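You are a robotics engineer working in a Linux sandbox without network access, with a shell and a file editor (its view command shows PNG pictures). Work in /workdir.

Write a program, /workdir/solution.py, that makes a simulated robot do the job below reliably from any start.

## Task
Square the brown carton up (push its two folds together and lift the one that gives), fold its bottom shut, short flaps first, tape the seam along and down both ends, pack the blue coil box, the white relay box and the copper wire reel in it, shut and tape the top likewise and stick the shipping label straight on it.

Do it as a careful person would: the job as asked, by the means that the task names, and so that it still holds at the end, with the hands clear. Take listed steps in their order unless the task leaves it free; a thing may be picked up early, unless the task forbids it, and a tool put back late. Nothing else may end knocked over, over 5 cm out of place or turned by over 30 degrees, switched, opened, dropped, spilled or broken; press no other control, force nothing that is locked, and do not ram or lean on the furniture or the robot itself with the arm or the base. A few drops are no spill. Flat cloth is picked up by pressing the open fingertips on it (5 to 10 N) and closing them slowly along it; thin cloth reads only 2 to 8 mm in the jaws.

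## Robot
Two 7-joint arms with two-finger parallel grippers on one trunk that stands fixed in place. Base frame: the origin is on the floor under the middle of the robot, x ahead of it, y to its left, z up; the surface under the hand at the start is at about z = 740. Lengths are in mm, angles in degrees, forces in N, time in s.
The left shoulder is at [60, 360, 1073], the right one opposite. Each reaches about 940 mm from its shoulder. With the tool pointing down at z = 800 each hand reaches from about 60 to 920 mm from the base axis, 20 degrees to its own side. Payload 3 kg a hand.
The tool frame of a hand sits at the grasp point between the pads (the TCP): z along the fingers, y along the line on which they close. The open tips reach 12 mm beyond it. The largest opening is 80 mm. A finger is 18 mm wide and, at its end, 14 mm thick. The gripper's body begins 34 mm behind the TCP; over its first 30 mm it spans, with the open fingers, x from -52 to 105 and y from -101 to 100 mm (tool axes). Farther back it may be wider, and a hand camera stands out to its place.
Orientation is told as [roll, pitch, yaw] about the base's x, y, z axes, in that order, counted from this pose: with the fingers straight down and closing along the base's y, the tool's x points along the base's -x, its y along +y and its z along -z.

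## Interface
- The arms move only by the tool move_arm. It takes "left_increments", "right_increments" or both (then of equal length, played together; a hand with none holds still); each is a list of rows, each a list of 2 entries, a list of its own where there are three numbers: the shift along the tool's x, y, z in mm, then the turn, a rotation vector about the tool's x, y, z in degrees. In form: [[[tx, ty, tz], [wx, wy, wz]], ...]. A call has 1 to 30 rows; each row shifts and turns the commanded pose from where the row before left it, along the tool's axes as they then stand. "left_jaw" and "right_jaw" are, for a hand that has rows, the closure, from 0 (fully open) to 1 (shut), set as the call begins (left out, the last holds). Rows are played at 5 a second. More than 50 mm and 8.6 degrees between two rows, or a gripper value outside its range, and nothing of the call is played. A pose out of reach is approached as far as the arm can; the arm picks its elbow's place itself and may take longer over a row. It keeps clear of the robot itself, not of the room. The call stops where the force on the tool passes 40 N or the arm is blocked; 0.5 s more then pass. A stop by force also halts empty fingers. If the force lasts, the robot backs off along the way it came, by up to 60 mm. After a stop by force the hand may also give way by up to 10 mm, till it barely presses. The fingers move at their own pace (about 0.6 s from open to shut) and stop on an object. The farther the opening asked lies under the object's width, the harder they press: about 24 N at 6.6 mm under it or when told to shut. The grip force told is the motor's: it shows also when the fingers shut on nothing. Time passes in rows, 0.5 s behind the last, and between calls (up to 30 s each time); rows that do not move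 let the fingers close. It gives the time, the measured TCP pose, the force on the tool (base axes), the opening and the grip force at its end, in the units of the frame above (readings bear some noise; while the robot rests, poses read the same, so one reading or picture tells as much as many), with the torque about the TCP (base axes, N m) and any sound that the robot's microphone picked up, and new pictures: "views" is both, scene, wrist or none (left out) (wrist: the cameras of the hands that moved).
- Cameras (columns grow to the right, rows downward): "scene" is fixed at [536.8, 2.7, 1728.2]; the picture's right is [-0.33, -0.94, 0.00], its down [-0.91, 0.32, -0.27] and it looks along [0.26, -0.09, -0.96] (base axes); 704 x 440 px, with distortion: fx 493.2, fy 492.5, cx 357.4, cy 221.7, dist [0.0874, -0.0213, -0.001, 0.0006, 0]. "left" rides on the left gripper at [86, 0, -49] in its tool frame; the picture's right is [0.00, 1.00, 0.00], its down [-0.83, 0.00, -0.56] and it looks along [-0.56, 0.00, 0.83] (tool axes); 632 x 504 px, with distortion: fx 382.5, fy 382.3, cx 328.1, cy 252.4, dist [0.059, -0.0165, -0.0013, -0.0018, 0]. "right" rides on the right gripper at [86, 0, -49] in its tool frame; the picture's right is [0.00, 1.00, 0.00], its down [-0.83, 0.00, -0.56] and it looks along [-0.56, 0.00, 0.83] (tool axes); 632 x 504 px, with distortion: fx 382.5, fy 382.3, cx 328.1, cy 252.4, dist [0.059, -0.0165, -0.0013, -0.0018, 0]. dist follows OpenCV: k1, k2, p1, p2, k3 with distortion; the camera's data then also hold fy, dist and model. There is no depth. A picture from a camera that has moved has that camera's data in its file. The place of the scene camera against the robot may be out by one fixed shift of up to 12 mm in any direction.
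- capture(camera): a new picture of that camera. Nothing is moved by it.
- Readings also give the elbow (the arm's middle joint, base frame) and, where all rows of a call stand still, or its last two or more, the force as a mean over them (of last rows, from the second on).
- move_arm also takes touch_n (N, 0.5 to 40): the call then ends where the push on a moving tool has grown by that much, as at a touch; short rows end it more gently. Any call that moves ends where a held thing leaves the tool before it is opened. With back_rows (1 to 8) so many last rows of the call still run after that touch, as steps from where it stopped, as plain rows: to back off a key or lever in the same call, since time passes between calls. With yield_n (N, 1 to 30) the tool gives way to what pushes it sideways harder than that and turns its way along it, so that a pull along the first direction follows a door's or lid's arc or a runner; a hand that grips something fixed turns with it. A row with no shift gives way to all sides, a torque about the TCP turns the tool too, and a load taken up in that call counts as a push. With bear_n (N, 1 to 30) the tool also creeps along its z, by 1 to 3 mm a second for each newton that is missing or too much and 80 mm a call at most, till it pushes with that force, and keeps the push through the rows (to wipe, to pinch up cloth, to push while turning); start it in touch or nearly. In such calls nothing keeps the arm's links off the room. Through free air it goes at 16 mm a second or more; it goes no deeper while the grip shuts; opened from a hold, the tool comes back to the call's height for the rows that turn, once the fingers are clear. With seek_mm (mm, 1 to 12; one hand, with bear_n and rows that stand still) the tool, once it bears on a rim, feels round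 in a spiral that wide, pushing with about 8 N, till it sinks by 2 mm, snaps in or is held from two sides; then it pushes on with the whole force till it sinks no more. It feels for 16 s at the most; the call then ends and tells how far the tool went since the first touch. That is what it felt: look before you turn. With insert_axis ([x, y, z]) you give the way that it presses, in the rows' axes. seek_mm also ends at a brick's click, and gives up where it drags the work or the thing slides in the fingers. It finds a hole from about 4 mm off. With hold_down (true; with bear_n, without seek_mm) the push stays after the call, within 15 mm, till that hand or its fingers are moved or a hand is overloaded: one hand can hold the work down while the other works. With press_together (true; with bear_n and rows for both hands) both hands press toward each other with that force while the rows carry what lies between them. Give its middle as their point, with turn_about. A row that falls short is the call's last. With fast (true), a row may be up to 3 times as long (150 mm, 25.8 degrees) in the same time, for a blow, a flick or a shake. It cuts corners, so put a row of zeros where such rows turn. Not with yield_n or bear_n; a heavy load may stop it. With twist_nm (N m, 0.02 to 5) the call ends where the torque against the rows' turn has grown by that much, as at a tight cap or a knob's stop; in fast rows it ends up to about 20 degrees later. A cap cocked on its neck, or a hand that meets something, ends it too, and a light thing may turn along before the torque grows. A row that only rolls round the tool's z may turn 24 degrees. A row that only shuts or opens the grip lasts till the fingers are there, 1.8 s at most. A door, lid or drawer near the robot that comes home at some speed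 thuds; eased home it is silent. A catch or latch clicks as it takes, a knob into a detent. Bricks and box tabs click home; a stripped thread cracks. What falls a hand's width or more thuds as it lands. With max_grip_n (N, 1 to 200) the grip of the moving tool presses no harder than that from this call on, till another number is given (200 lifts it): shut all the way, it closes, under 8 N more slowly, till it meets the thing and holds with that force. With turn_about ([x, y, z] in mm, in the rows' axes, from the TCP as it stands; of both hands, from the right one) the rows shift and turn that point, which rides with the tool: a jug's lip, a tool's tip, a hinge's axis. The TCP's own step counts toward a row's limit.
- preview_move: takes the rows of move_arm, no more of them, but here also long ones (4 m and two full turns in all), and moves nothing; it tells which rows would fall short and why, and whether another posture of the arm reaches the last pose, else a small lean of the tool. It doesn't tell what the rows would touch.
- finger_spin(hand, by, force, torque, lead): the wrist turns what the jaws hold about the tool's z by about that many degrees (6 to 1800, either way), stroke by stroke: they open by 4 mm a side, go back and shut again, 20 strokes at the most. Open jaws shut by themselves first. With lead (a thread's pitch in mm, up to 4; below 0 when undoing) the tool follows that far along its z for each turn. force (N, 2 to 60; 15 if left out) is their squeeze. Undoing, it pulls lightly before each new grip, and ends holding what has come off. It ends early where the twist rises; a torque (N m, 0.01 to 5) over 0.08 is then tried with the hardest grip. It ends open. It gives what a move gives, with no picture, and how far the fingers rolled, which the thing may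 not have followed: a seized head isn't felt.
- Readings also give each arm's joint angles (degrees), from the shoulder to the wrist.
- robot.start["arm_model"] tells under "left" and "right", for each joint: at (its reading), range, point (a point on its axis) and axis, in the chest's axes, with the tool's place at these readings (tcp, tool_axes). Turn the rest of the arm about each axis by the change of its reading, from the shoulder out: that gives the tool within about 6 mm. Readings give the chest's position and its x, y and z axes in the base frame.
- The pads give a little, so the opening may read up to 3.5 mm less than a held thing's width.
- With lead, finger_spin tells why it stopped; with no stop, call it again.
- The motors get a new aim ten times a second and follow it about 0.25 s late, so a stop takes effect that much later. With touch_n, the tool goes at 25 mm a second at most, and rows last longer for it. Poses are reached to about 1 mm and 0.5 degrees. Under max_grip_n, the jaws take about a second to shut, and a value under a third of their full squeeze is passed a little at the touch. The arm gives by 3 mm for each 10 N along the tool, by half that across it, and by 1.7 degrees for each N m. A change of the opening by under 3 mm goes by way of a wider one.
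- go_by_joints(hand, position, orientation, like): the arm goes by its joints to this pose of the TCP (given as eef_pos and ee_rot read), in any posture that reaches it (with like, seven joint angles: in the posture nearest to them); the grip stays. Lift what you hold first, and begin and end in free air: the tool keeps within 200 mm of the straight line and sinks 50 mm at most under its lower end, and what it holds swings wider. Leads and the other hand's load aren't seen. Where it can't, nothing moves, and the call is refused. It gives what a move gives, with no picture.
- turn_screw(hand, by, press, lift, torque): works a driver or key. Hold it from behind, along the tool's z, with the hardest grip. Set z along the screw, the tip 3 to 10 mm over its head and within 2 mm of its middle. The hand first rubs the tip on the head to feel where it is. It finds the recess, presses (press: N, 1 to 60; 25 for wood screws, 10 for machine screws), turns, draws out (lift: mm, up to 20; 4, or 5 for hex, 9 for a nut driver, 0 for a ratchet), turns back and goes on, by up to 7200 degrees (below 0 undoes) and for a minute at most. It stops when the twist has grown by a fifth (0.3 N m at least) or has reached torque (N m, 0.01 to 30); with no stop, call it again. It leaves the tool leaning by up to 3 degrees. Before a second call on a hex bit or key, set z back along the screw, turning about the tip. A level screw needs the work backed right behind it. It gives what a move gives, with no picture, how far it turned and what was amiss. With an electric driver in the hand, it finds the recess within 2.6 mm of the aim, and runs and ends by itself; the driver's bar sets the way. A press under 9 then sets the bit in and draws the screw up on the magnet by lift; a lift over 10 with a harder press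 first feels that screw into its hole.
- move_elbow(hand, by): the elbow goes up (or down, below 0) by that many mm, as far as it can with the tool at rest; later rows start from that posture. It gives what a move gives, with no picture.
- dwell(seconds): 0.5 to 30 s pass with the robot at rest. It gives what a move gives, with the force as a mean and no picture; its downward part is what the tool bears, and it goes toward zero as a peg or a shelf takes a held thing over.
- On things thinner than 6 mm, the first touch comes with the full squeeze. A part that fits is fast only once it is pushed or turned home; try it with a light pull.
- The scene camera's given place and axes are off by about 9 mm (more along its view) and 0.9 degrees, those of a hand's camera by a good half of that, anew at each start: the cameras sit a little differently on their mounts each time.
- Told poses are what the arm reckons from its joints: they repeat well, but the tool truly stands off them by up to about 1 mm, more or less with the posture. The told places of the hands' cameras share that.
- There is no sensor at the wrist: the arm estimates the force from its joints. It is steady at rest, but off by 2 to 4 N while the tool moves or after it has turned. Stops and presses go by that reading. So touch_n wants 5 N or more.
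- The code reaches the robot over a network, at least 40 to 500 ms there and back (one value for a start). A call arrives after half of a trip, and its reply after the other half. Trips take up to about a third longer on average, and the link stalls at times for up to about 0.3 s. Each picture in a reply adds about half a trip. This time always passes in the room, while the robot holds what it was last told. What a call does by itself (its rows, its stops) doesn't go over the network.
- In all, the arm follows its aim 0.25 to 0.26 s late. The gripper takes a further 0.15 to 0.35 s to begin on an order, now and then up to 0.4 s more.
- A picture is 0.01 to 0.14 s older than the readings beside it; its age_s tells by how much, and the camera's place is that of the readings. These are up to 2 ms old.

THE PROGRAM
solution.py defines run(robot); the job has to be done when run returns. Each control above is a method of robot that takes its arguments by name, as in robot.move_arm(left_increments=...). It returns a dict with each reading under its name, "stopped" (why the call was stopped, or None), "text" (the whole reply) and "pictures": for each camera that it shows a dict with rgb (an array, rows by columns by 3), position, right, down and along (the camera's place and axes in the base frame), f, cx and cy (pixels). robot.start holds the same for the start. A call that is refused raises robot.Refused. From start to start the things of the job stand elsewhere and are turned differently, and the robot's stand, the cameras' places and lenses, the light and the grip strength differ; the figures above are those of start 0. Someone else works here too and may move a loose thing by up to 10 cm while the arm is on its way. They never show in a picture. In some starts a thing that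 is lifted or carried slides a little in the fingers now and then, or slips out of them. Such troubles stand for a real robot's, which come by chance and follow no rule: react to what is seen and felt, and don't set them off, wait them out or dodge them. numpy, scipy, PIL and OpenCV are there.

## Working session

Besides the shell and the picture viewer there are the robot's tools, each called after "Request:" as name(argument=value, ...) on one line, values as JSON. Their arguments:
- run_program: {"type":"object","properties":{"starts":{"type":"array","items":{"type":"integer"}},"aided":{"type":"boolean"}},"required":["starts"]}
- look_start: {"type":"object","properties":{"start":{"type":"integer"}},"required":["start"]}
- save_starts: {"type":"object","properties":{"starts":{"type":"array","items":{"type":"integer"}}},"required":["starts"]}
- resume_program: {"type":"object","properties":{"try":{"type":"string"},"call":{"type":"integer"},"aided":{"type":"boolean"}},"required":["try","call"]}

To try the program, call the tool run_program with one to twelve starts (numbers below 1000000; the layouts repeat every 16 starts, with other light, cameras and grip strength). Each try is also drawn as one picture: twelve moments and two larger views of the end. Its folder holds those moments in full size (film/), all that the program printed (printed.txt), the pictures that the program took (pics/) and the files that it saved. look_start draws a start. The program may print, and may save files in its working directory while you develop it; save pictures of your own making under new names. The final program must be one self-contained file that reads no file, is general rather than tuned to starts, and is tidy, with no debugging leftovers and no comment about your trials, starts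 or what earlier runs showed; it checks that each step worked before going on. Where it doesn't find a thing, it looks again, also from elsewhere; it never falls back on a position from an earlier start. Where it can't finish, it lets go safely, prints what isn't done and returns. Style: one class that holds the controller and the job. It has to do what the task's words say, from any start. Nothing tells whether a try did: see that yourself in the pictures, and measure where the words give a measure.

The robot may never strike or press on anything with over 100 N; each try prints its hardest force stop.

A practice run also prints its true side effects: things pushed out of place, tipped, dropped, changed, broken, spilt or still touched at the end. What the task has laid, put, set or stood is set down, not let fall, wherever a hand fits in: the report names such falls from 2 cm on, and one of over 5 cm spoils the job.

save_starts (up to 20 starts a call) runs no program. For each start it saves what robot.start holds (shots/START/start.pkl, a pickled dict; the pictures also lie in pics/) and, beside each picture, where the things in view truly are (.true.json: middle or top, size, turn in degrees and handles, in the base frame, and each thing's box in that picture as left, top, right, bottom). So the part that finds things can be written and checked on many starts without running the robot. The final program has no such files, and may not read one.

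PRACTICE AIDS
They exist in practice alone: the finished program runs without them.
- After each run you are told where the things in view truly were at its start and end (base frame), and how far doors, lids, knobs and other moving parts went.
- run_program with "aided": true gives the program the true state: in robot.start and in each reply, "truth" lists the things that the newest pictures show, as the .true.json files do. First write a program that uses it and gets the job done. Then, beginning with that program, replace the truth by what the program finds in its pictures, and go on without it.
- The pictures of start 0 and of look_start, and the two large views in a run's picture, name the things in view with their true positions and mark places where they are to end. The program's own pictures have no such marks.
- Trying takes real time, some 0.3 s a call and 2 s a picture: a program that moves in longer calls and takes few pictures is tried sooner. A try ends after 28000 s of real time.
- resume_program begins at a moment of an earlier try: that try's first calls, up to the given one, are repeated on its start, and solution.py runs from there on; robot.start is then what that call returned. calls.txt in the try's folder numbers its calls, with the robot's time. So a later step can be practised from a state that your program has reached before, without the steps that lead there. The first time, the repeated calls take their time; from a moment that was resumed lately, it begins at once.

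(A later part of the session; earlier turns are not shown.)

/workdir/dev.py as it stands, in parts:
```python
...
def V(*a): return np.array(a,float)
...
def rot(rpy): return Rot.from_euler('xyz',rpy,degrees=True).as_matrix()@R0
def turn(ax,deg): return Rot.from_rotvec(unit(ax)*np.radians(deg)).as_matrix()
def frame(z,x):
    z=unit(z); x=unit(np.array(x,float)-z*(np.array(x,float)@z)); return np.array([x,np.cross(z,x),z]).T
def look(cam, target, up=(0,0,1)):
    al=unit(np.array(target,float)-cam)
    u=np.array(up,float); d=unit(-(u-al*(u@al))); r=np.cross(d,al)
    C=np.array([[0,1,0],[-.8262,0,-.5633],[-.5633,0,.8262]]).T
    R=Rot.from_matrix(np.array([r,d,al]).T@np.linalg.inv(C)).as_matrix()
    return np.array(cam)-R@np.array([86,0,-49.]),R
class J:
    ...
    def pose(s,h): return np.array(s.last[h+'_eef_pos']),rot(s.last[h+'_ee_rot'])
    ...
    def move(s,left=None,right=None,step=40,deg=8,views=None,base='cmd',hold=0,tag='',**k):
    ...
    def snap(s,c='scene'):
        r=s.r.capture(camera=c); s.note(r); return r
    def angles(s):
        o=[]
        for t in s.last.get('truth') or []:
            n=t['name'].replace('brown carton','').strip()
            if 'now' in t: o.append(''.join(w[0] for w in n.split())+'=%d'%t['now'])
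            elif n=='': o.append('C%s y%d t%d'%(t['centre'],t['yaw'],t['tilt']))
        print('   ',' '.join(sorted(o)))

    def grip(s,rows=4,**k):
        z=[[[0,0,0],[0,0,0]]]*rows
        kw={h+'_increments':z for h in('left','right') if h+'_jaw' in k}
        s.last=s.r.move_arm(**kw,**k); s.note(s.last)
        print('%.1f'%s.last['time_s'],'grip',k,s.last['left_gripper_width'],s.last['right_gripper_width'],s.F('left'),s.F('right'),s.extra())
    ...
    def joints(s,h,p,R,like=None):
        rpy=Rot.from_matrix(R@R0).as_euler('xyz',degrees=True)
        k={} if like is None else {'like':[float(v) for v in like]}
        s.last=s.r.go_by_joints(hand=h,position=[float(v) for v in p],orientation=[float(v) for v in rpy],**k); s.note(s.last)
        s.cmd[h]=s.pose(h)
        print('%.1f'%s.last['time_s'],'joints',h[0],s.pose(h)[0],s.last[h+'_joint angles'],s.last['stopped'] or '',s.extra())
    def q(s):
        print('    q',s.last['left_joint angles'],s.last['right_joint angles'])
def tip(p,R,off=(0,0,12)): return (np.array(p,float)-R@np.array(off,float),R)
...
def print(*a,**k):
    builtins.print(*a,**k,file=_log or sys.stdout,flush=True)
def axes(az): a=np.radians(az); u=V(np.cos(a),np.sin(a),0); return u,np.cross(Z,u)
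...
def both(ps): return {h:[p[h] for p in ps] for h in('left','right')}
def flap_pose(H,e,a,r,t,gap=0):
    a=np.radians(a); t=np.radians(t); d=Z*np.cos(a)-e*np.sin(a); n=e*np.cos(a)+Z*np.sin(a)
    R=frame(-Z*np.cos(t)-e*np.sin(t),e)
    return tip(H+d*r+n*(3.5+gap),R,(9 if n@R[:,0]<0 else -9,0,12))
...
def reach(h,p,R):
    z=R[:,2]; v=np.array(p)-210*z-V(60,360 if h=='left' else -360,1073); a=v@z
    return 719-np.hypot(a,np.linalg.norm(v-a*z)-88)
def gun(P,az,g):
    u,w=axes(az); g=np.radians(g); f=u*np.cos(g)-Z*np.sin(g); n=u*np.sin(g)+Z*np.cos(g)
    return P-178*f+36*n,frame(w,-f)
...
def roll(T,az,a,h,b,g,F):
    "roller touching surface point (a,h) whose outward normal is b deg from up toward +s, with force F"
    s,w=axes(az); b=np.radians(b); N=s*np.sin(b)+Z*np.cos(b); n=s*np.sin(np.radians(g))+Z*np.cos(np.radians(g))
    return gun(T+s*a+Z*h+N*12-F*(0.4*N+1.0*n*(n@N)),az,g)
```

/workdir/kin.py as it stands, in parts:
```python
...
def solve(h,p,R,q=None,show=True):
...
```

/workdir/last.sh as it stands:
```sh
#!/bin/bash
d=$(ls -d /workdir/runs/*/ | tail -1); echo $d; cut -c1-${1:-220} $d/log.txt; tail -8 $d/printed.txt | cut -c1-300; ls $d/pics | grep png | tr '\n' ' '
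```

View /workdir/pics/a.png

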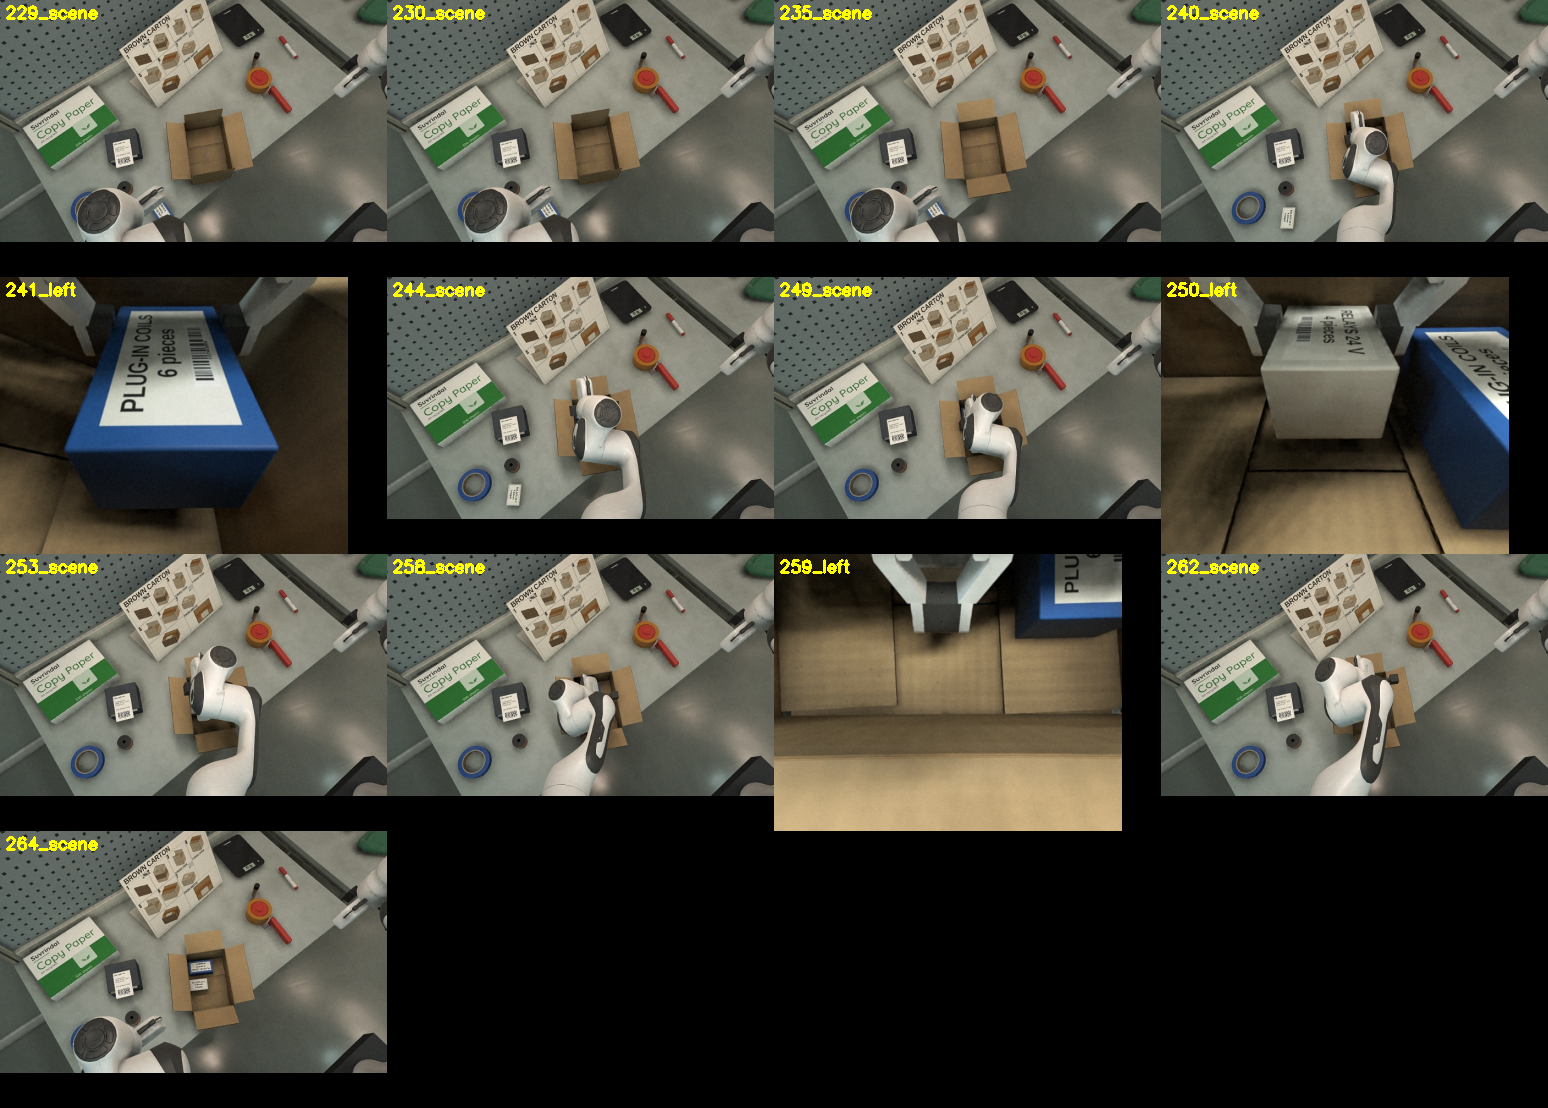

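```bash
cd /workdir
grep -n ' 36[3-5]\.' runs/035_start9/calls.txt; python3 - <<'EOF'
from dev import *
s,w=axes(-30)
def hand(e,p): p=np.radians(p); return frame(-Z*np.cos(p)-e*np.sin(p),-e)
for C in (V(680,-120,0),V(670,-110,0)):
  for p,w0,s0,ro,z in((-20,50,60,27,786),(-20,50,-6,0,776),(33,-35,-6,0,770),(-20,50,-6,0,930)):
    print(reach('left',*tip(C+w*w0+s*s0+Z*z,turn(w,-ro)@hand(w,p))).round())
EOF
cat > solution.py <<'EOF'
import sys; sys.path.insert(0,'/workdir')
from dev import *
from dev import print
def run(robot):
    j=J(robot); j.snap(); j.angles()
    C=V(679.5,-118.5,0); s,w=axes(-30.5)
    def hand(e,p): p=np.radians(p); return frame(-Z*np.cos(p)-e*np.sin(p),-e)
    for name,hh,wd,p,off,w0,s0,ro,dep,z in(('blue coil box',36,52,-20,30,50,60,27,12,786),('white relay box',34,45,-20,15,50,-6,0,12,775),('copper wire reel',40,50,33,0,-35,-6,0,16,772)):
        t=j.truth[name]; a=(t['yaw']-60+90)%180-90+60 if 'box' in name else 150
        e,_=axes(a); G=V(*t['centre'][:2],740.4+hh-dep)+e*off; R=hand(e,p)
        j.move(left=[tip(G+Z*120,R),tip(G,R)],left_jaw=0); j.grip(left_jaw=1)
        R1=hand(w,p); R2=turn(w,-ro)@R1; r=np.radians(ro)
        T=C+w*w0+s*s0+Z*z
        up=T.copy(); up[2]=930
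        j.move(left=[tip(G+Z*170,R),tip(up,R2),tip(T+Z*40,R2)]); j.q()
        j.move(left=tip(T,R2),step=8,hold=3); j.angles()
        j.grip(left_jaw=1-(wd+(22 if ro else 10))/80)
        j.move(left=[tip(T+Z*20-s*ro*.3,R2),tip(up-s*ro,R2)],step=20); j.snap(); j.angles(); print(j.truth[name]['centre'])
    j.move(left=(V(600,200,1050),rot([0,0,0]))); j.snap(); j.angles()
EOF
```

```text
176:176 364.3 s move_arm
177:177 364.5 s capture
35.0
20.0
26.0
21.0
49.0
34.0
40.0
35.0
```

Request:
resume_program(try="035_start9", call=177, aided=true)

```text
start 9: the program ran to its end; ended at 418 s after 24 calls; force stops 0; side effects: none; picture: runs/036_start9/film.png
truly, at the start (base frame, mm): brown carton middle [694.0, -136.0, 742.0], turned -81.0 degrees; blue coil box middle [724.0, 60.0, 758.0], turned -120.0 degrees; brown carton inside top [650.0, -143.0, 818.0], turned -81.0 degrees; white relay box middle [668.0, 259.0, 757.0], turned 141.0 degrees; copper wire reel middle [762.0, 212.0, 760.0], turned -32.0 degrees; shipping label middle [864.0, 142.0, 815.0], turned -114.0 degrees; brown carton left bottom flap middle [604.0, -115.0, 748.0], turned to 0.0 degrees (shut 90.0, open 0.0); brown carton front bottom flap middle [606.0, -150.0, 742.0], turned to 0.0 degrees (shut 90.0, open 0.0); brown carton back bottom flap middle [629.0, -298.0, 751.0], turned to 0.0 degrees (shut 90.0, open 0.0); brown carton left wall middle [688.0, -101.0, 748.0], turned to 2.0 degrees (shut 90.0, open 0.0); masking tape middle [790.0, 355.0, 752.0], turned -90.0 degrees; brown carton back wall middle [717.0, -284.0, 751.0], turned to 178.0 degrees (shut 90.0, open 0.0); label feeder middle [894.0, 129.0, 777.0], turned -114.0 degrees; brown carton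 left top flap middle [772.0, -88.0, 748.0], turned to 0.0 degrees (shut 90.0, open 0.0); brown carton front top flap middle [781.0, -122.0, 742.0], turned to 0.0 degrees (shut 90.0, open 0.0); brown carton back top flap middle [805.0, -270.0, 751.0], turned to 0.0 degrees (shut 90.0, open 0.0)
truly, at the end (base frame, mm): brown carton middle [640.0, -190.0, 792.0], turned 149.0 degrees; blue coil box middle [748.0, -137.0, 765.0], turned 59.0 degrees; brown carton inside top [680.0, -125.0, 748.0], turned 149.0 degrees; white relay box middle [691.0, -85.0, 760.0], turned 59.0 degrees; copper wire reel middle [655.0, -145.0, 764.0], turned -122.0 degrees; shipping label middle [864.0, 142.0, 815.0], turned -114.0 degrees; brown carton right top flap middle [552.0, -49.0, 857.0], turned to -62.1 degrees (shut 90.0, open 0.0); brown carton back top flap middle [732.0, -28.0, 863.0], turned to -58.7 degrees (shut 90.0, open 0.0); brown carton right wall middle [582.0, -65.0, 792.0], turned to 87.4 degrees (shut 90.0, open 0.0); brown carton back wall middle [715.0, -56.0, 792.0], turned to 92.6 degrees (shut 90.0, open 0.0); masking tape middle [790.0, 355.0, 752.0], turned -90.0 degrees; red tape gun middle [758.0, -508.0, 769.0], turned -8.0 degrees; brown carton front top flap middle [623.0, -219.0, 861.0], turned to -61.4 degrees (shut 90.0, open 0.0); label feeder middle [894.0, 129.0, 777.0], turned -114.0 degrees; brown carton right bottom flap middle [615.0, -83.0, 746.0], turned to 89.8 degrees (shut 90.0, open 0.0); brown carton back bottom flap middle [695.0, -88.0, 742.0], turned to 90.0 degrees (shut 90.0, open 0.0)
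truly, parts that move: brown carton left bottom flap turns from 90 (shut) to 0 (open) degrees: 0 at the start, 0 to 89.8 on the way, 89.8 at the end; brown carton front bottom flap turns from 90 (shut) to 0 (open) degrees: 0 at the start, 0 to 90.1 on the way, 90.1 at the end; brown carton back bottom flap turns from 90 (shut) to 0 (open) degrees: 0 at the start, 0 to 90.1 on the way, 90 at the end; brown carton left wall turns from 90 (shut) to 0 (open) degrees: 2 at the start, 2 to 87.4 on the way, 87.4 at the end; brown carton back wall turns from 90 (shut) to 0 (open) degrees: 178 at the start, 92.6 to 178 on the way, 92.6 at the end; brown carton left top flap turns from 90 (shut) to 0 (open) degrees: 0 at the start, -118.5 to 1.3 on the way, -60.9 at the end; brown carton front top flap turns from 90 (shut) to 0 (open) degrees: 0 at the start, -61.7 to 0 on the way, -61.4 at the end; brown carton back top flap turns from 90 (shut) to 0 (open) degrees: 0 at the start, -59.4 to 0 on the way, -58.7 at the end
```

```bash
cd /workdir; ./last.sh 130; tail -1 $(ls -d runs/*/ | tail -1)/calls.txt
```

```text
/workdir/runs/036_start9/
    C[644.0, -187.0, 792.0] y149 t90 bbf=90 btf=-58 bw=92 ftf=-61 rbf=89 rtf=-62 rw=87
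367.8  l at [646.5 152.  775.6] err [-0.4  2.  -0.1] 0.2 F [ 0.6 -1.  -1.1] w 79.9  
369.8 grip {'left_jaw': 1} 50.7 56.2 [ 0.4 -0.5 -1.6] [-0.4  2.8  2.2] 
373.9  l at [ 750.2 -106.1  836. ] err [ 0.1  0.7 -0. ] 0.4 F [ 2.7 -0.6 -2. ] w 50.7  
    q [49.4, 63.2, -20.2, 65.5, -14.7, 32.4, 118.9] [-122.3, 29.0, 105.3, 128.0, -31.3, 63.8, -0.3]
376.1  l at [ 750.4 -105.6  799.7] err [0.3 1.2 3.7] 0.7 F [ 3.5 -3.1  2.7] w 50.7  
    C[642.0, -190.0, 793.0] y148 t90 bbf=90 btf=-59 bw=92 fbf=90 ftf=-61 lbf=89 ltf=-61 lw=87 rbf=89 rw=87
378.7 grip {'left_jaw': 0.07499999999999996} 73.6 56.2 [ 2.7 -1.2 -2.6] [-0.2  0.8  0.8] 
381.3  l at [726.6 -91.8 939.8] err [-0.2  1.3 -0.2] 0.3 F [ 3.2  1.1 -2.4] w 73.6  
    C[641.0, -189.0, 792.0] y148 t90 bbf=90 btf=-58 bw=92 fbf=90 ftf=-61 lbf=89 ltf=-61 lw=87 rtf=-62 rw=87
[749.0, -136.0, 765.0]
385.0  l at [659.2 268.1 774.5] err [-0.3  2.2  0.8] 0.4 F [ 4.1  3.  -2.7] w 79.9  
387.0 grip {'left_jaw': 1} 44.8 56.2 [ 4.1  1.3 -2.2] [1.8 2.1 1.3] 
391.4  l at [697.6 -74.8 826. ] err [-0.   1.1 -0.3] 0.3 F [ 2.8  1.8 -2.1] w 44.8  
    q [70.1, 86.0, -73.3, 54.4, 56.4, 75.2, 81.9] [-122.4, 29.1, 105.3, 128.0, -31.3, 63.8, -0.3]
393.8  l at [697.8 -74.3 788.2] err [0.2 1.6 1.9] 0.5 F [4.  0.7 0.5] w 44.8  
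    C[640.0, -190.0, 793.0] y149 t90 bbf=90 btf=-59 bw=92 fbf=90 ftf=-61 lbf=89 ltf=-60 lw=87 rbf=89 rtf=-62 rw=87
396.0 grip {'left_jaw': 0.3125} 54.8 56.2 [ 3.   2.8 -1.4] [2.  1.3 1.9] 
398.5  l at [698.1 -73.9 940. ] err [ 0.5  2.  -1.3] 0.3 F [ 2.6  1.2 -2.9] w 54.8  
    C[640.0, -190.0, 792.0] y149 t90 bbf=90 btf=-58 bw=92 fbf=90 ftf=-61 lbf=89 ltf=-60 lw=87 rbf=89 rtf=-62 rw=87
[691.0, -85.0, 760.0]
402.5  l at [755.4 217.4 775.2] err [-0.9  2.1  0.7] 0.4 F [ 4.2  2.3 -2.3] w 79.5  
404.6 grip {'left_jaw': 1} 49.6 56.2 [ 5.1  1.7 -2.2] [0.8 1.8 1.8] 
409.3  l at [ 659.  -139.3  821.5] err [-0.9  0.7 -0.6] 0.3 F [ 1.9  2.5 -4.3] w 49.6  
    q [57.7, 73.5, -49.5, 57.4, 83.4, 80.3, 64.9] [-122.4, 29.1, 105.3, 128.0, -31.3, 63.8, -0.3]
411.5  l at [ 660.1 -138.   780.8] err [ 0.2  2.  -1.3] 0.5 F [ 3.2  2.5 -3.6] w 49.6  
    C[640.0, -190.0, 792.0] y149 t90 bbf=90 btf=-58 bw=92 fbf=90 ftf=-61 lbf=89 ltf=-60 lw=87 rbf=89 rtf=-62 rw=87
413.1 grip {'left_jaw': 0.25} 59.6 56.2 [ 5.4  1.7 -0.6] [2.1 1.3 3.1] 
415.4  l at [ 659.9 -138.3  938.8] err [ 0.   1.7 -1.3] 0.5 F [3.5 2.  0.1] w 59.6  
    C[640.0, -190.0, 792.0] y149 t90 bbf=90 btf=-58 bw=92 fbf=90 ftf=-61 lbf=89 ltf=-60 lw=87 rbf=89 rtf=-62 rw=87
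[655.0, -145.0, 764.0]
418.2  l at [ 599.1  200.7 1049.6] err [-0.9  0.7 -0.4] 0.3 F [ 0.7  0.9 -0.9] w 59.6  
    C[640.0, -190.0, 792.0] y149 t90 bbf=90 btf=-58 bw=92 ftf=-61 rbf=89 rtf=-62 rw=87
237_scene.png 238_scene.png 245_scene.png 252_scene.png 259_scene.png 261_scene.png 201 418.4 s capture
```

```bash
cd /workdir
cat >> dev.py <<'EOF'
def flap2(H,e,a,r,t,gap=0,side=0):
    ar=np.radians(a); tr=np.radians(t); d=Z*np.cos(ar)-e*np.sin(ar); n=e*np.cos(ar)+Z*np.sin(ar)
    R=frame(-Z*np.cos(tr)-e*np.sin(tr),e)
    if a<-t: return tip(H+d*76+n*3.5+R[:,2]*(76-r)+R[:,0]*gap,R,(-9,0,12))
    return tip(H+d*r+n*(3.5+gap),R,(9 if n@R[:,0]<0 else -9,0,12))
def mid(j):
    f=j.truth['brown carton']; b=j.truth['brown carton back wall']
    return V(*(V(*f['centre'])+b['centre'])[:2]/2,0),(f['yaw']+90)%180-90
EOF
cat > solution.py <<'EOF'
import sys; sys.path.insert(0,'/workdir')
from dev import *
from dev import print
def run(robot):
    j=J(robot); j.snap(); j.angles()
    C,az=mid(j); print(C,az); s,w=axes(az); H=C+Z*839.5
    def S(a,r,tl,tr,gap=0,up=0): return {h:(p+Z*up,R) for h,(p,R) in dict(left=flap2(H-s*110,-s,a,r,tl,gap),right=flap2(H+s*110,s,a,r,tr,gap)).items()}
    j.move(**both([S(-61,58,28,-4,12,110),S(-61,58,28,-4,12)]),left_jaw=.3,right_jaw=.3); j.angles(); j.q()
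    j.move(**both([S(a,58,28,-4+(a+61)/15,-2) for a in range(-60,1,10)]),step=12); j.angles(); j.q()
    r=lambda a: np.interp(a,[20,80],[58,40])
    j.move(**both([S(a,r(a),28,np.interp(a,[0,80],[1,18])) for a in range(10,131,10)]),step=12,hold=5); j.angles(); j.q()
    j.move(**both([S(100,40,28,18),S(70,40,28,18,8),S(70,40,28,5,60)]),step=15); j.angles()
    j.move(right=flap_pose(H+s*30-w*75,-w,0,110,30,90)); j.snap(); j.angles()
    C,az=mid(j); print(C,az); s,w=axes(az); H=C+Z*843
    Rh=frame(-Z+s*.1-w*.05,w)
    j.move(left=[tip(H+w*40+Z*85,Rh),tip(H+w*40+Z*50,Rh)],left_jaw=0); j.angles()
    j.move(left=tip(H+w*40-Z*20,Rh),step=12); j.angles()
    def Rr(a,r,t,gap=0): return flap2(H-w*75+s*20,-w,a,r,t,gap)
    p,R=Rr(-61,60,42,15)
    j.move(right=[(p+Z*70,R),(p,R)],right_jaw=.5); j.angles()
    j.move(right=[Rr(a,58,42,-1) for a in range(-60,46,15)],step=15); j.angles()
    j.move(right=[Rr(a,50,42) for a in (55,65,75,85,92,96)],step=10); j.angles(); j.q()
    j.move(left=[tip(H+w*40+Z*15,Rh),tip(H+w*60+Z*70,Rh),tip(H+w*100-s*60+Z*100,Rh)]); j.snap(); j.angles()
    C,az=mid(j); print(C,az); s,w=axes(az); H=C+Z*843
    Rw=frame(-Z+s*1.0,-s); g=44
    def L(a,gap=0,up=0):
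        r=np.radians(a)
        if a<0: p=H+w*(75-76*np.sin(r)+3.5*np.cos(r)-2)+Z*(76*np.cos(r)-18)
        else: p=H+w*(75-58*np.sin(r)+3.5*np.cos(r))+Z*(58*np.cos(r)+3.5*np.sin(r))
        return tip(p+w*(gap-g/2)-s*85+Z*up,Rw,(9,0,12))
    j.move(left=[L(-59,15,70),L(-59,15)],left_jaw=1-g/80); j.angles()
    j.move(left=[L(a) for a in range(-60,46,15)],step=15); j.angles()
    j.move(left=[L(a) for a in (55,65,75,85,92,98)]+[L(98,0,-3)],step=10,hold=2); j.angles(); j.q()
    p,R=j.pose('right'); j.move(right=[(p+Z*50-w*30,R),(p+Z*130-w*200,R),(V(520,-560,1050),rot([0,0,0]))],right_jaw=.25); j.angles(); j.snap(); j.snap('left')
EOF
```

```text
(no output)
```

Request:
resume_program(try="036_start9", call=201, aided=true)

```text
start 9: the program ran to its end; ended at 466 s after 20 calls; force stops 1, the hardest at 50 N; side effects: sp carton back top is still touched; picture: runs/037_start9/film.png
truly, at the start (base frame, mm): brown carton middle [694.0, -136.0, 742.0], turned -81.0 degrees; blue coil box middle [724.0, 60.0, 758.0], turned -120.0 degrees; brown carton inside top [650.0, -143.0, 818.0], turned -81.0 degrees; white relay box middle [668.0, 259.0, 757.0], turned 141.0 degrees; copper wire reel middle [762.0, 212.0, 760.0], turned -32.0 degrees; shipping label middle [864.0, 142.0, 815.0], turned -114.0 degrees; brown carton left bottom flap middle [604.0, -115.0, 748.0], turned to 0.0 degrees (shut 90.0, open 0.0); brown carton front bottom flap middle [606.0, -150.0, 742.0], turned to 0.0 degrees (shut 90.0, open 0.0); brown carton back bottom flap middle [629.0, -298.0, 751.0], turned to 0.0 degrees (shut 90.0, open 0.0); brown carton left wall middle [688.0, -101.0, 748.0], turned to 2.0 degrees (shut 90.0, open 0.0); masking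 tape middle [790.0, 355.0, 752.0], turned -90.0 degrees; brown carton back wall middle [717.0, -284.0, 751.0], turned to 178.0 degrees (shut 90.0, open 0.0); label feeder middle [894.0, 129.0, 777.0], turned -114.0 degrees; brown carton left top flap middle [772.0, -88.0, 748.0], turned to 0.0 degrees (shut 90.0, open 0.0); brown carton front top flap middle [781.0, -122.0, 742.0], turned to 0.0 degrees (shut 90.0, open 0.0); brown carton back top flap middle [805.0, -270.0, 751.0], turned to 0.0 degrees (shut 90.0, open 0.0)
truly, at the end (base frame, mm): brown carton middle [713.0, -125.0, 792.0], turned 152.0 degrees; blue coil box middle [816.0, -64.0, 765.0], turned 61.0 degrees; brown carton inside top [749.0, -58.0, 748.0], turned 152.0 degrees; white relay box middle [757.0, -17.0, 760.0], turned 62.0 degrees; copper wire reel middle [729.0, -74.0, 763.0], turned -119.0 degrees; shipping label middle [864.0, 142.0, 815.0], turned -114.0 degrees; brown carton back top flap middle [776.0, 7.0, 881.0], turned to 10.0 degrees (shut 90.0, open 0.0); brown carton right top flap middle [617.0, 11.0, 857.0], turned to -61.4 degrees (shut 90.0, open 0.0); brown carton right wall middle [647.0, -4.0, 792.0], turned to 87.4 degrees (shut 90.0, open 0.0); brown carton back wall middle [779.0, 13.0, 792.0], turned to 92.6 degrees (shut 90.0, open 0.0); brown carton right bottom flap middle [682.0, -20.0, 745.0], turned to 89.7 degrees (shut 90.0, open 0.0); brown carton left top flap middle [814.0, -94.0, 855.0], turned to 64.8 degrees (shut 90.0, open 0.0); brown carton back bottom flap middle [761.0, -21.0, 742.0], turned to 90.0 degrees (shut 90.0, open 0.0); brown carton front top flap middle [698.0, -153.0, 865.0], turned to -55.2 degrees (shut 90.0, open 0.0); brown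 carton front bottom flap middle [731.0, -92.0, 742.0], turned to 90.0 degrees (shut 90.0, open 0.0); brown carton left bottom flap middle [811.0, -92.0, 745.0], turned to 89.7 degrees (shut 90.0, open 0.0)
truly, parts that move: brown carton left bottom flap turns from 90 (shut) to 0 (open) degrees: 0 at the start, 0 to 89.8 on the way, 89.7 at the end; brown carton front bottom flap turns from 90 (shut) to 0 (open) degrees: 0 at the start, 0 to 90.1 on the way, 90 at the end; brown carton back bottom flap turns from 90 (shut) to 0 (open) degrees: 0 at the start, 0 to 90 on the way, 90 at the end; brown carton left wall turns from 90 (shut) to 0 (open) degrees: 2 at the start, 2 to 87.4 on the way, 87.4 at the end; brown carton back wall turns from 90 (shut) to 0 (open) degrees: 178 at the start, 92.6 to 178 on the way, 92.6 at the end; brown carton left top flap turns from 90 (shut) to 0 (open) degrees: 0 at the start, -61.2 to 119 on the way, 64.8 at the end; brown carton front top flap turns from 90 (shut) to 0 (open) degrees: 0 at the start, -83 to 0 on the way, -55.2 at the end; brown carton back top flap turns from 90 (shut) to 0 (open) degrees: 0 at the start, -61.1 to 11.7 on the way, 10 at the end
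```

```bash
cd /workdir; ./last.sh 130; tail -1 $(ls -d runs/*/ | tail -1)/calls.txt
```

```text
/workdir/runs/037_start9/
    C[640.0, -190.0, 792.0] y149 t90 bbf=90 btf=-58 bw=92 ftf=-61 rbf=89 rtf=-62 rw=87
[ 677.5 -123.     0. ] -31.0
   !! reach margin right 9
423.7  l at [512.6 -22.7 857.8] err [ 1.3  0.4 -0.3] 0.2 F [-1.1  1.5 -0.5] w 55.9  
423.7  r at [ 849.  -225.1  868.7] err [ 0.5  0.7 -0.1] 0.3 F [4.8 3.7 3. ] w 56.2  
    C[646.0, -195.0, 792.0] y148 t90 btf=-58 bw=92 fbf=90 ftf=-61 lbf=89 ltf=-60 lw=87 rbf=89 rtf=-82 rw=87
    q [108.2, 50.9, -62.0, 124.9, 95.3, 26.6, -52.3] [-14.3, 75.9, 59.5, 48.4, -62.4, 76.2, -121.3]
427.1  l at [571.7 -58.1 903.1] err [ 1.4  0.5 -0.8] 0.1 F [-0.8 -0.7 -1.3] w 55.9  
427.1  r at [ 781.1 -186.1  908.7] err [ 0.3 -1.  -0.8] 0.3 F [3.5 3.1 4.4] w 56.2  
    C[636.0, -187.0, 792.0] y147 t90 bbf=90 btf=-58 bw=92 ftf=-61 lbf=89 ltf=-1 lw=87 rbf=89 rtf=-62 rw=87
    q [102.5, 53.6, -65.4, 114.2, 83.1, 33.1, -41.6] [-25.3, 67.1, 66.3, 72.2, -60.3, 76.5, -110.6]
432.5  l at [614.5 -84.3 830.3] err [ 1.1  0.2 -1. ] 0.2 F [-1.5  0.2 -0.4] w 55.9  
432.5  r at [ 739.9 -160.8  829.9] err [ 0.5 -0.6 -0.8] 0.2 F [2.6 4.1 7.7] w 56.2  
    C[649.0, -196.0, 792.0] y147 t90 bbf=90 btf=-58 bw=92 fbf=90 lbf=89 ltf=119 lw=87 rbf=89 rtf=-89 rw=87
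    q [90.5, 63.7, -56.4, 100.4, 87.2, 31.7, -41.2] [-23.8, 77.0, 66.8, 67.7, -51.4, 81.2, -114.4]
434.9  l at [599.8 -76.1 926.7] err [ 1.  -0.4 -1. ] 0.2 F [ 0.7 -2.1 -2.2] w 55.9  
434.9  r at [ 767.1 -177.5  921.8] err [ 0.3 -0.9 -2.2] 0.3 F [3.  5.  2.9] w 56.2  
    C[651.0, -197.0, 792.0] y146 t90 btf=-58 bw=92 fbf=90 ftf=-61 lbf=89 ltf=64 lw=87 rbf=89 rtf=-62 rw=87
438.0  r at [ 609.3 -295.   954.6] err [-0.  -0.3 -0.8] 0.4 F [2.9 2.7 1.9] w 56.2  
    C[651.0, -197.0, 792.0] y146 t90 bbf=90 btf=-58 bw=92 fbf=90 ftf=-61 lbf=89 ltf=64 rbf=89 rtf=-62 rw=87
[ 691.  -131.5    0. ] -34.0
441.4  l at [714.2 -96.8 904.7] err [ 1.5  0.4 -0.2] 0.4 F [-1.9 -1.7  0.9] w 79.5  
    C[651.0, -197.0, 792.0] y146 t90 bbf=90 btf=-58 bw=92 ftf=-61 lbf=89 ltf=64 lw=87 rbf=89 rtf=-62 rw=87
443.5  l at [714.8 -96.9 835.6] err [2.1 0.3 0.7] 0.2 F [-1.9 -2.5  4.6] w 79.9  
    C[652.0, -197.0, 792.0] y146 t90 bbf=90 btf=-61 bw=92 fbf=90 ftf=-61 lbf=89 ltf=102 lw=87 rbf=89 rw=87
444.9  r at [ 618.8 -275.8  856.7] err [-0.2 -1.9 -1.1] 0.3 F [-0.8 -0.5  7.2] w 40.3  
    C[656.0, -192.0, 792.0] y146 t90 bbf=90 btf=-59 bw=92 fbf=90 ftf=-82 lbf=89 ltf=103 lw=87 rbf=89 rw=87
448.7  r at [ 679.7 -186.4  888.7] err [ 0.3 -1.9  0. ] 0.5 F [-0.9 -2.8  8.6] w 40.3  
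    C[711.0, -113.0, 792.0] y145 t90 bbf=90 btf=-58 bw=92 fbf=90 ftf=-56 lbf=89 ltf=101 lw=87 rbf=89 rtf=-62 rw=87
450.8  r at [ 689.  -177.8  855.7] err [ -3.9 -13.4  -0.5] 0.8 F [-17.5 -26.4   9.7] w 40.3  
    C[725.0, -94.0, 792.0] y147 t90 bbf=90 bw=92 fbf=90 ftf=-83 lbf=89 ltf=101 lw=87 rbf=89 rtf=-62 rw=87
    q [58.8, 73.0, -50.8, 56.2, 55.9, 65.2, -108.9] [-45.5, 58.5, 54.3, 117.0, -54.6, 6.1, -18.5]
452.4  l at [696.7 -14.  953.6] err [ 0.2 -0.1 -1.3] 0.2 F [-3.4 -1.6 -0.7] w 79.5  
    C[718.0, -101.0, 792.0] y146 t90 bbf=90 btf=-57 bw=92 fbf=90 ftf=-59 lbf=89 ltf=64 lw=87 rbf=89 rtf=-61 rw=87
[758.5 -35.5   0. ] -34.0
456.1  l at [760.8 123.9 878.2] err [ 0.2  0.5 -0.8] 0.3 F [-1.8 -1.7 -1.4] w 43.7  
    C[718.0, -101.0, 792.0] y146 t90 bbf=90 btf=-60 bw=92 fbf=90 ftf=-59 ltf=64 lw=87 rbf=89 rtf=-61 rw=87
459.7  l at [698.   31.5 905. ] err [3.6 6.3 3.7] 1.2 F [3.2 7.3 6.7] w 45.9  
    C[716.0, -119.0, 792.0] y151 t90 bbf=90 btf=11 bw=92 fbf=90 ftf=-53 lbf=89 ltf=64 lw=87 rbf=89 rtf=-61 rw=87
461.8  l at [694.   26.9 895.4] err [10.5 17.8 45.2] 3.2 F [-3.2 -0.4  3.1] w 62.2 stopped in row 7 (left hand): the force on the 
    C[713.0, -126.0, 792.0] y152 t90 bbf=90 btf=11 bw=92 fbf=90 ftf=-49 lbf=89 ltf=64 lw=87 rbf=89 rtf=-61 rw=87
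    q [75.7, 50.1, -49.5, 103.2, 114.3, 20.7, -88.1] [-46.8, 61.7, 57.3, 115.9, -53.2, 8.6, -21.3]
465.6  r at [ 528.3 -569.7 1049.7] err [ 8.3 -9.7 -0.3] 1.4 F [2.4 2.2 2.3] w 60.3  
    C[713.0, -125.0, 792.0] y152 t90 bbf=90 btf=10 bw=92 fbf=90 ftf=-55 lbf=89 ltf=64 lw=87 rbf=89 rtf=-61 rw=87
265_scene.png 266_scene.png 272_scene.png 279_scene.png 284_scene.png 285_left.png 221 465.9 s capture
```

```bash
cd /workdir; sed -i 's/R\[:,2\]\*(76-r)+R\[:,0\]\*gap/R[:,2]*(76-r)+e*(gap+2)/' dev.py; sed -i 's/S(-61,58,28,-4,12,110),S(-61,58,28,-4,12)/S(-61,58,28,-8,12,110),S(-61,58,28,-8,12)/; s/left=flap2(H-s\*110,-s,a,r,tl,gap)/left=flap2(H-s*110,-s,a,r,tl,gap*1.8 if gap==12 else gap)/; s/-4+(a+61)\/15,-2/-8+(a+61)\/8,-3/; s/Rr(-61,60,42,15)/Rr(-61,60,42,24)/; s/Rr(a,58,42,-1)/Rr(a,58,42,-2)/; s/L(-59,15,70),L(-59,15)/L(-59,18,70),L(-59,18)/' solution.py
python3 - <<'EOF'
import re
s=open('/workdir/solution.py').read()
s=s.replace("    C,az=mid(j); print(C,az); s,w=axes(az); H=C+Z*839.5","    j.joints('left',V(600,200,1050),rot([0,0,0]),like=[0,10,0,110,0,60,0])\n    C,az=mid(j); print(C,az); s,w=axes(az); H=C+Z*839.5")
open('/workdir/solution.py','w').write(s)
EOF
```

```text
(no output)
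```

Request:
resume_program(try="036_start9", call=201, aided=true)

```text
start 9: the program ran to its end; ended at 471 s after 21 calls; force stops 0; side effects: sp carton back top is still touched; sp carton front top is still touched; picture: runs/038_start9/film.png
truly, at the start (base frame, mm): brown carton middle [694.0, -136.0, 742.0], turned -81.0 degrees; blue coil box middle [724.0, 60.0, 758.0], turned -120.0 degrees; brown carton inside top [650.0, -143.0, 818.0], turned -81.0 degrees; white relay box middle [668.0, 259.0, 757.0], turned 141.0 degrees; copper wire reel middle [762.0, 212.0, 760.0], turned -32.0 degrees; shipping label middle [864.0, 142.0, 815.0], turned -114.0 degrees; brown carton left bottom flap middle [604.0, -115.0, 748.0], turned to 0.0 degrees (shut 90.0, open 0.0); brown carton front bottom flap middle [606.0, -150.0, 742.0], turned to 0.0 degrees (shut 90.0, open 0.0); brown carton back bottom flap middle [629.0, -298.0, 751.0], turned to 0.0 degrees (shut 90.0, open 0.0); brown carton left wall middle [688.0, -101.0, 748.0], turned to 2.0 degrees (shut 90.0, open 0.0); masking tape middle [790.0, 355.0, 752.0], turned -90.0 degrees; brown carton back wall middle [717.0, -284.0, 751.0], turned to 178.0 degrees (shut 90.0, open 0.0); label feeder middle [894.0, 129.0, 777.0], turned -114.0 degrees; brown carton left top flap middle [772.0, -88.0, 748.0], turned to 0.0 degrees (shut 90.0, open 0.0); brown carton front top flap middle [781.0, -122.0, 742.0], turned to 0.0 degrees (shut 90.0, open 0.0); brown carton back top flap middle [805.0, -270.0, 751.0], turned to 0.0 degrees (shut 90.0, open 0.0)
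truly, at the end (base frame, mm): brown carton middle [642.0, -188.0, 792.0], turned 148.0 degrees; shipping label middle [864.0, 142.0, 815.0], turned -114.0 degrees; brown carton right top flap middle [620.0, -80.0, 839.0], turned to 90.0 degrees (shut 90.0, open 0.0); brown carton right wall middle [587.0, -61.0, 792.0], turned to 87.4 degrees (shut 90.0, open 0.0); brown carton front top flap middle [663.0, -156.0, 843.0], turned to 90.3 degrees (shut 90.0, open 0.0); brown carton back top flap middle [699.0, -87.0, 843.0], turned to 90.3 degrees (shut 90.0, open 0.0); brown carton back wall middle [719.0, -55.0, 792.0], turned to 92.6 degrees (shut 90.0, open 0.0); brown carton left top flap middle [742.0, -162.0, 839.0], turned to 90.0 degrees (shut 90.0, open 0.0); brown carton left wall middle [775.0, -181.0, 792.0], turned to 87.4 degrees (shut 90.0, open 0.0); label feeder middle [894.0, 129.0, 777.0], turned -114.0 degrees; red tape gun middle [758.0, -508.0, 769.0], turned -8.0 degrees
truly, parts that move: brown carton left bottom flap turns from 90 (shut) to 0 (open) degrees: 0 at the start, 0 to 89.8 on the way, 89.7 at the end; brown carton front bottom flap turns from 90 (shut) to 0 (open) degrees: 0 at the start, 0 to 90.1 on the way, 90 at the end; brown carton back bottom flap turns from 90 (shut) to 0 (open) degrees: 0 at the start, 0 to 90 on the way, 90 at the end; brown carton left wall turns from 90 (shut) to 0 (open) degrees: 2 at the start, 2 to 87.4 on the way, 87.4 at the end; brown carton back wall turns from 90 (shut) to 0 (open) degrees: 178 at the start, 92.6 to 178 on the way, 92.6 at the end; brown carton left top flap turns from 90 (shut) to 0 (open) degrees: 0 at the start, -60.9 to 124.3 on the way, 90 at the end; brown carton front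 top flap turns from 90 (shut) to 0 (open) degrees: 0 at the start, -61.4 to 90.6 on the way, 90.3 at the end; brown carton back top flap turns from 90 (shut) to 0 (open) degrees: 0 at the start, -60.1 to 90.3 on the way, 90.3 at the end
```

```bash
cd /workdir; ./last.sh 130 | sed 's/ [a-z]bf=[0-9]*//g; s/ [a-z]w=[0-9]*//g'; tail -1 $(ls -d runs/*/ | tail -1)/calls.txt
```

```text
/workdir/runs/038_start9/
    C[640.0, -190.0, 792.0] y149 t90 btf=-58 ftf=-61 rtf=-62
422.2 joints l [ 599.8  200.5 1049.8] [13.6, 3.7, 2.9, 117.2, -0.5, 59.0, 16.8]  
[ 677.5 -123.     0. ] -31.0
427.4  l at [499.6 -17.2 864.9] err [-0.6 -0.8  1.1] 0.5 F [-1.8 -2.2 -1.3] w 55.9  
427.4  r at [ 851.1 -227.7  868.1] err [ 0.5 -0.7 -0.5] 0.2 F [2.1 3.6 2.5] w 56.2  
    C[640.0, -190.0, 792.0] y149 t90 btf=-58 ftf=-61 ltf=-60 rtf=-62
    q [45.9, 22.2, -12.6, 132.7, -53.2, -3.9, 58.3] [-17.2, 75.3, 61.2, 53.8, -67.7, 73.3, -117.8]
431.1  l at [570.2 -59.5 904.6] err [-0.9 -0.4  0.7] 0.5 F [-1.8  0.3 -0.9] w 55.9  
431.1  r at [ 782.7 -186.1  909.1] err [ 1.  -0.5 -0.5] 0.3 F [4.6 3.2 4.6] w 56.2  
    C[637.0, -188.0, 792.0] y148 t90 btf=-58 ftf=-61 ltf=-1 rtf=6
    q [27.1, 25.8, 9.3, 119.6, -37.2, 8.7, 39.2] [-25.0, 67.0, 66.0, 71.7, -60.1, 76.5, -111.1]
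435.8  l at [613.4 -85.9 834.5] err [ 0.  -1.4  3.2] 0.5 F [ 2.3 -4.   2.2] w 55.9  
435.8  r at [ 738.9 -160.1  831.1] err [-0.5  0.1  0.4] 0.3 F [2.1 4.7 8.3] w 56.2  
    C[639.0, -189.0, 792.0] y147 t90 btf=-58 ltf=124 rtf=121
    q [30.1, 40.8, 5.6, 105.8, -40.1, 7.0, 41.4] [-24.0, 77.0, 67.0, 67.9, -51.3, 81.3, -114.4]
438.4  l at [597.5 -75.6 928.5] err [-1.3  0.1  0.8] 0.3 F [-1.5 -0.6 -2.3] w 55.9  
438.4  r at [ 767.2 -177.1  923.9] err [ 0.4 -0.5 -0.1] 0.1 F [3.3 3.8 2.6] w 56.2  
    C[639.0, -189.0, 792.0] y147 t90 btf=-58 ftf=-61 ltf=66 rtf=64
441.7  r at [ 609.7 -295.4  955.1] err [ 0.4 -0.7 -0.3] 0.3 F [2.  2.3 2.6] w 56.2  
    C[639.0, -189.0, 792.0] y147 t90 btf=-58 ftf=-61 ltf=66 rtf=64
[ 678.5 -123.     0. ] -33.0
445.1  l at [698.6 -89.3 906.7] err [-1.  -1.   1.8] 0.4 F [-3.6 -1.9  0.3] w 79.5  
    C[639.0, -189.0, 792.0] y147 t90 btf=-58 ftf=-61 ltf=66 rtf=64
446.9  l at [698.7 -88.9 837.2] err [-0.9 -0.6  2.3] 0.2 F [-0.1 -1.1  4. ] w 79.9  
    C[639.0, -189.0, 792.0] y147 t90 btf=-60 ftf=-61 ltf=100 rtf=109
448.4  r at [ 600.9 -279.4  867.6] err [-0.1 -0.3 -0.2] 0.3 F [1.4 2.1 3.3] w 40.3  
    C[639.0, -189.0, 792.0] y147 t90 btf=-60 ftf=-61 ltf=100 rtf=109
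452.2  r at [ 668.4 -176.6  888.9] err [ 0.2 -1.   0.9] 0.2 F [-0.6 -0.4  5.7] w 40.3  
    C[640.0, -189.0, 792.0] y147 t90 btf=-60 ftf=45 ltf=101 rtf=109
454.3  r at [ 681.5 -156.7  859.8] err [ 0.5 -0.8  3.6] 0.1 F [-0.5 -0.1 12.6] w 40.0  
    C[642.0, -188.0, 792.0] y147 t90 btf=-59 ftf=90 ltf=100 rtf=110
    q [10.8, 63.7, 38.2, 66.2, -37.5, 56.0, -73.4] [-43.3, 57.4, 53.7, 117.7, -54.4, 4.3, -16.9]
456.0  l at [681.2  -4.8 955.7] err [-0.8  0.5  0.8] 0.2 F [-2.4  0.  -1.3] w 79.5  
    C[642.0, -188.0, 792.0] y148 t90 btf=-58 ftf=90 ltf=90 rtf=90
[ 680.5 -121.5    0. ] -32.0
459.9  l at [677.7  38.8 880.5] err [-1.  -1.2  1.5] 0.3 F [ 1.4 -0.9 -1.2] w 43.7  
    C[642.0, -188.0, 792.0] y148 t90 btf=-59 ftf=90 ltf=90 rtf=90
463.7  l at [613.2 -63.1 902.9] err [-1.1 -0.   1.6] 0.2 F [1.7 1.4 0.9] w 44.0  
    C[642.0, -188.0, 792.0] y148 t90 btf=44 ftf=90 ltf=90 rtf=90
467.0  l at [602.6 -81.3 858.8] err [-1.4 -1.8  8.6] 0.5 F [-0.9 -2.9 10.8] w 43.7  
    C[642.0, -188.0, 792.0] y148 t90 btf=90 ftf=90 ltf=90 rtf=90
    q [48.5, 40.2, -6.8, 117.0, 12.4, -22.0, -0.4] [-43.2, 57.4, 53.7, 117.6, -54.3, 4.2, -16.9]
471.0  r at [ 519.5 -560.3 1050. ] err [-0.5 -0.3  0. ] 0.3 F [0.5 1.1 1.3] w 60.3  
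    C[642.0, -188.0, 792.0] y148 t90 btf=90 ftf=90 ltf=90 rtf=90
266_scene.png 267_scene.png 275_scene.png 282_scene.png 287_scene.png 288_left.png 222 471.3 s capture
```

```bash
cd /workdir
cat > solution.py <<'EOF'
import sys; sys.path.insert(0,'/workdir')
from dev import *
from dev import print
def run(robot):
    j=J(robot); j.snap()
    C,az=mid(j); az=-32.3; print(C,az); s,w=axes(az); T=C+Z*846.5
    p,R=j.pose('left'); j.cmd['left']=(p-Z*8,R)
    j.move(left=(p-Z*12,R))
    g=j.truth['red tape gun']; f,_=axes(g['yaw']); P=V(*g['handles'][0])+f*57; Rg=frame(-Z,-f)
    j.move(right=[(P+Z*120,Rg),(P,Rg)]); j.grip(right_jaw=1)
    j.move(right=[(P+Z*200,Rg),gun(T+s*150-w*150+Z*20,az,80),gun(T+s*150+Z*20,az,88),gun(T+s*140-Z*72,az,88)],step=30,deg=6); j.q()
    def go(pts,**k):
        j.move(right=[roll(T,az,*p) for p in pts],step=8,deg=4,hold=3,**k)
        F=np.array(j.last.get('right_mean force',[0,0,0])); print('    Fs,Fw,Fz',V(F@s,F@w,F[2]),'Tw %.2f'%(np.array(j.last['right_wrist_torque'])@w))
    go([(125,-72,90,88,0),(113.5,-72,90,88,6)]); j.angles()
    go([(113.5,-30,90,88,6),(113.5,0,90,86,5)]); j.angles()
    go([(113.5,0,b,86-(90-b)/9,5) for b in (70,45,20,0)]+[(100,0,0,74,7),(60,0,0,68,7),(0,0,0,65,7)]); j.angles()
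    p,R=j.pose('left')
    def L(h,a=-20): return flap_pose(T-Z*3.5+w*75+s*a,w,90,22,42,h)
    j.move(left=[(p+Z*25-s*10,R),(p+Z*40+w*110-s*20,R),L(40)],left_jaw=.5); j.angles()
    j.move(left=L(-9),step=10); j.angles(); j.q()
    go([(-50,0,0,55,7),(-105,0,0,46,7)]+[(-113.5,0,-b,45-b/18,5) for b in (0,20,40,60,75,90)]); j.angles()
    go([(-113.5,-25,-90,40,6),(-113.5,-72,-90,40,6)]); j.angles(); j.q()
    for g in(44,48,52,56,60):
        go([(-113.5,-72,-90,g,5)]); j.angles()
        if j.last.get('heard'): break
    go([(-135,-72,-90,g,0),(-175,-60,-90,g,0)]); j.angles()
    p,R=j.pose('left')
    j.move(right=[gun(T-s*180-w*60+Z*100,az,48),(P+Z*260,Rg),(P+Z*30,Rg)],left=[(p+Z*50+w*30,R),(V(600,200,1050),rot([0,0,0])),(V(600,200,1050),rot([0,0,0]))],step=35,deg=7); j.q()
    j.move(right=(P,Rg),step=10,hold=1); j.grip(right_jaw=.25); j.move(right=(P+Z*200,Rg)); j.snap()
    j.move(right=look(T+s*220-w*90+Z*90,T+s*113-Z*40,up=-w),views='wrist')
    j.move(right=(V(520,-560,1050),rot([0,0,0])))
    j.move(left=look(T-s*220+Z*90,T-s*113-Z*40),views='wrist')
    j.move(left=(V(600,200,1050),rot([0,0,0]))); j.snap()
EOF
python3 - <<'EOF'
from dev import *
s,w=axes(-32); T=V(680,-121,846)
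for up in (Z,-Z,w,-w):
    p,R=look(T+s*220-w*90+Z*90,T+s*113-Z*40,up=up); print(p,R[:,2],R[:,0],reach('right',p,R))
import kin
for up in (Z,-Z,w,-w):
    p,R=look(T+s*190-w*120+Z*90,T+s*113-Z*40,up=up); kin.solve('right',p,R); print(reach('right',p,R))
EOF
```

```text
[ 807.9 -280.1  843.6] [-0.3  0.9 -0.2] [-0.   0.1  1. ] -44.55342979437546
[ 789.7 -223.8  907.3] [-0.1  0.2 -1. ] [ 0.3 -0.9 -0.2] 55.858385866292565
[ 767.5 -277.5  859.6] [ 0.2  0.9 -0.4] [0.7 0.1 0.7] 121.81969710172109
[ 830.2 -226.3  891.3] [-0.6  0.2 -0.8] [-0.5 -0.9  0.1] -107.59447627161217
r [ 777. -287.  844.] q [-19.  67.  14.  65.  65.  87.  49.] err 0.1 0.0 elbow [ 371. -446. 1120.] wrist [ 713. -485.  930.]
47.0304048458961
r [ 776. -228.  908.] q [  5.  41.   4.  83.  13.  55. -90.] err 0.0 0.0 elbow [ 329. -332. 1256.] wrist [ 689. -277. 1110.]
84.10305288315158
r [ 747. -279.  853.] q [-15.  45.  10. 100.  89.  64.  68.] err 0.0 0.0 elbow [ 336. -419. 1237.] wrist [ 628. -426.  974.]
164.0012111510349
r [ 806. -236.  899.] q [ -1.  75.  16.  24.   7. 103. -50.] err 26.4 1.1 elbow [ 386. -341. 1080.] wrist [ 777. -323. 1106.]
-30.906752303791222
```

```bash
cd /workdir; sed -i 's/up=-w)/up=-Z)/; s/look(T-s\*220+Z\*90,T-s\*113-Z\*40)/look(T-s*230+Z*90,T-s*113-Z*40,up=-Z)/' solution.py; python3 - <<'EOF'
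from dev import *
import kin
s,w=axes(-32); T=V(680,-121,846)
p,R=look(T-s*230+Z*90,T-s*113-Z*40,up=-Z); kin.solve('left',p,R); print(R[:,2])
EOF
```

```text
l [563. -48. 899.] q [ 36.  26.   4. 112.  -4.  35.  10.] err 0.0 0.0 elbow [ 230.  232. 1320.] wrist [ 475.   26. 1093.]
[ 0.1 -0.1 -1. ]
```

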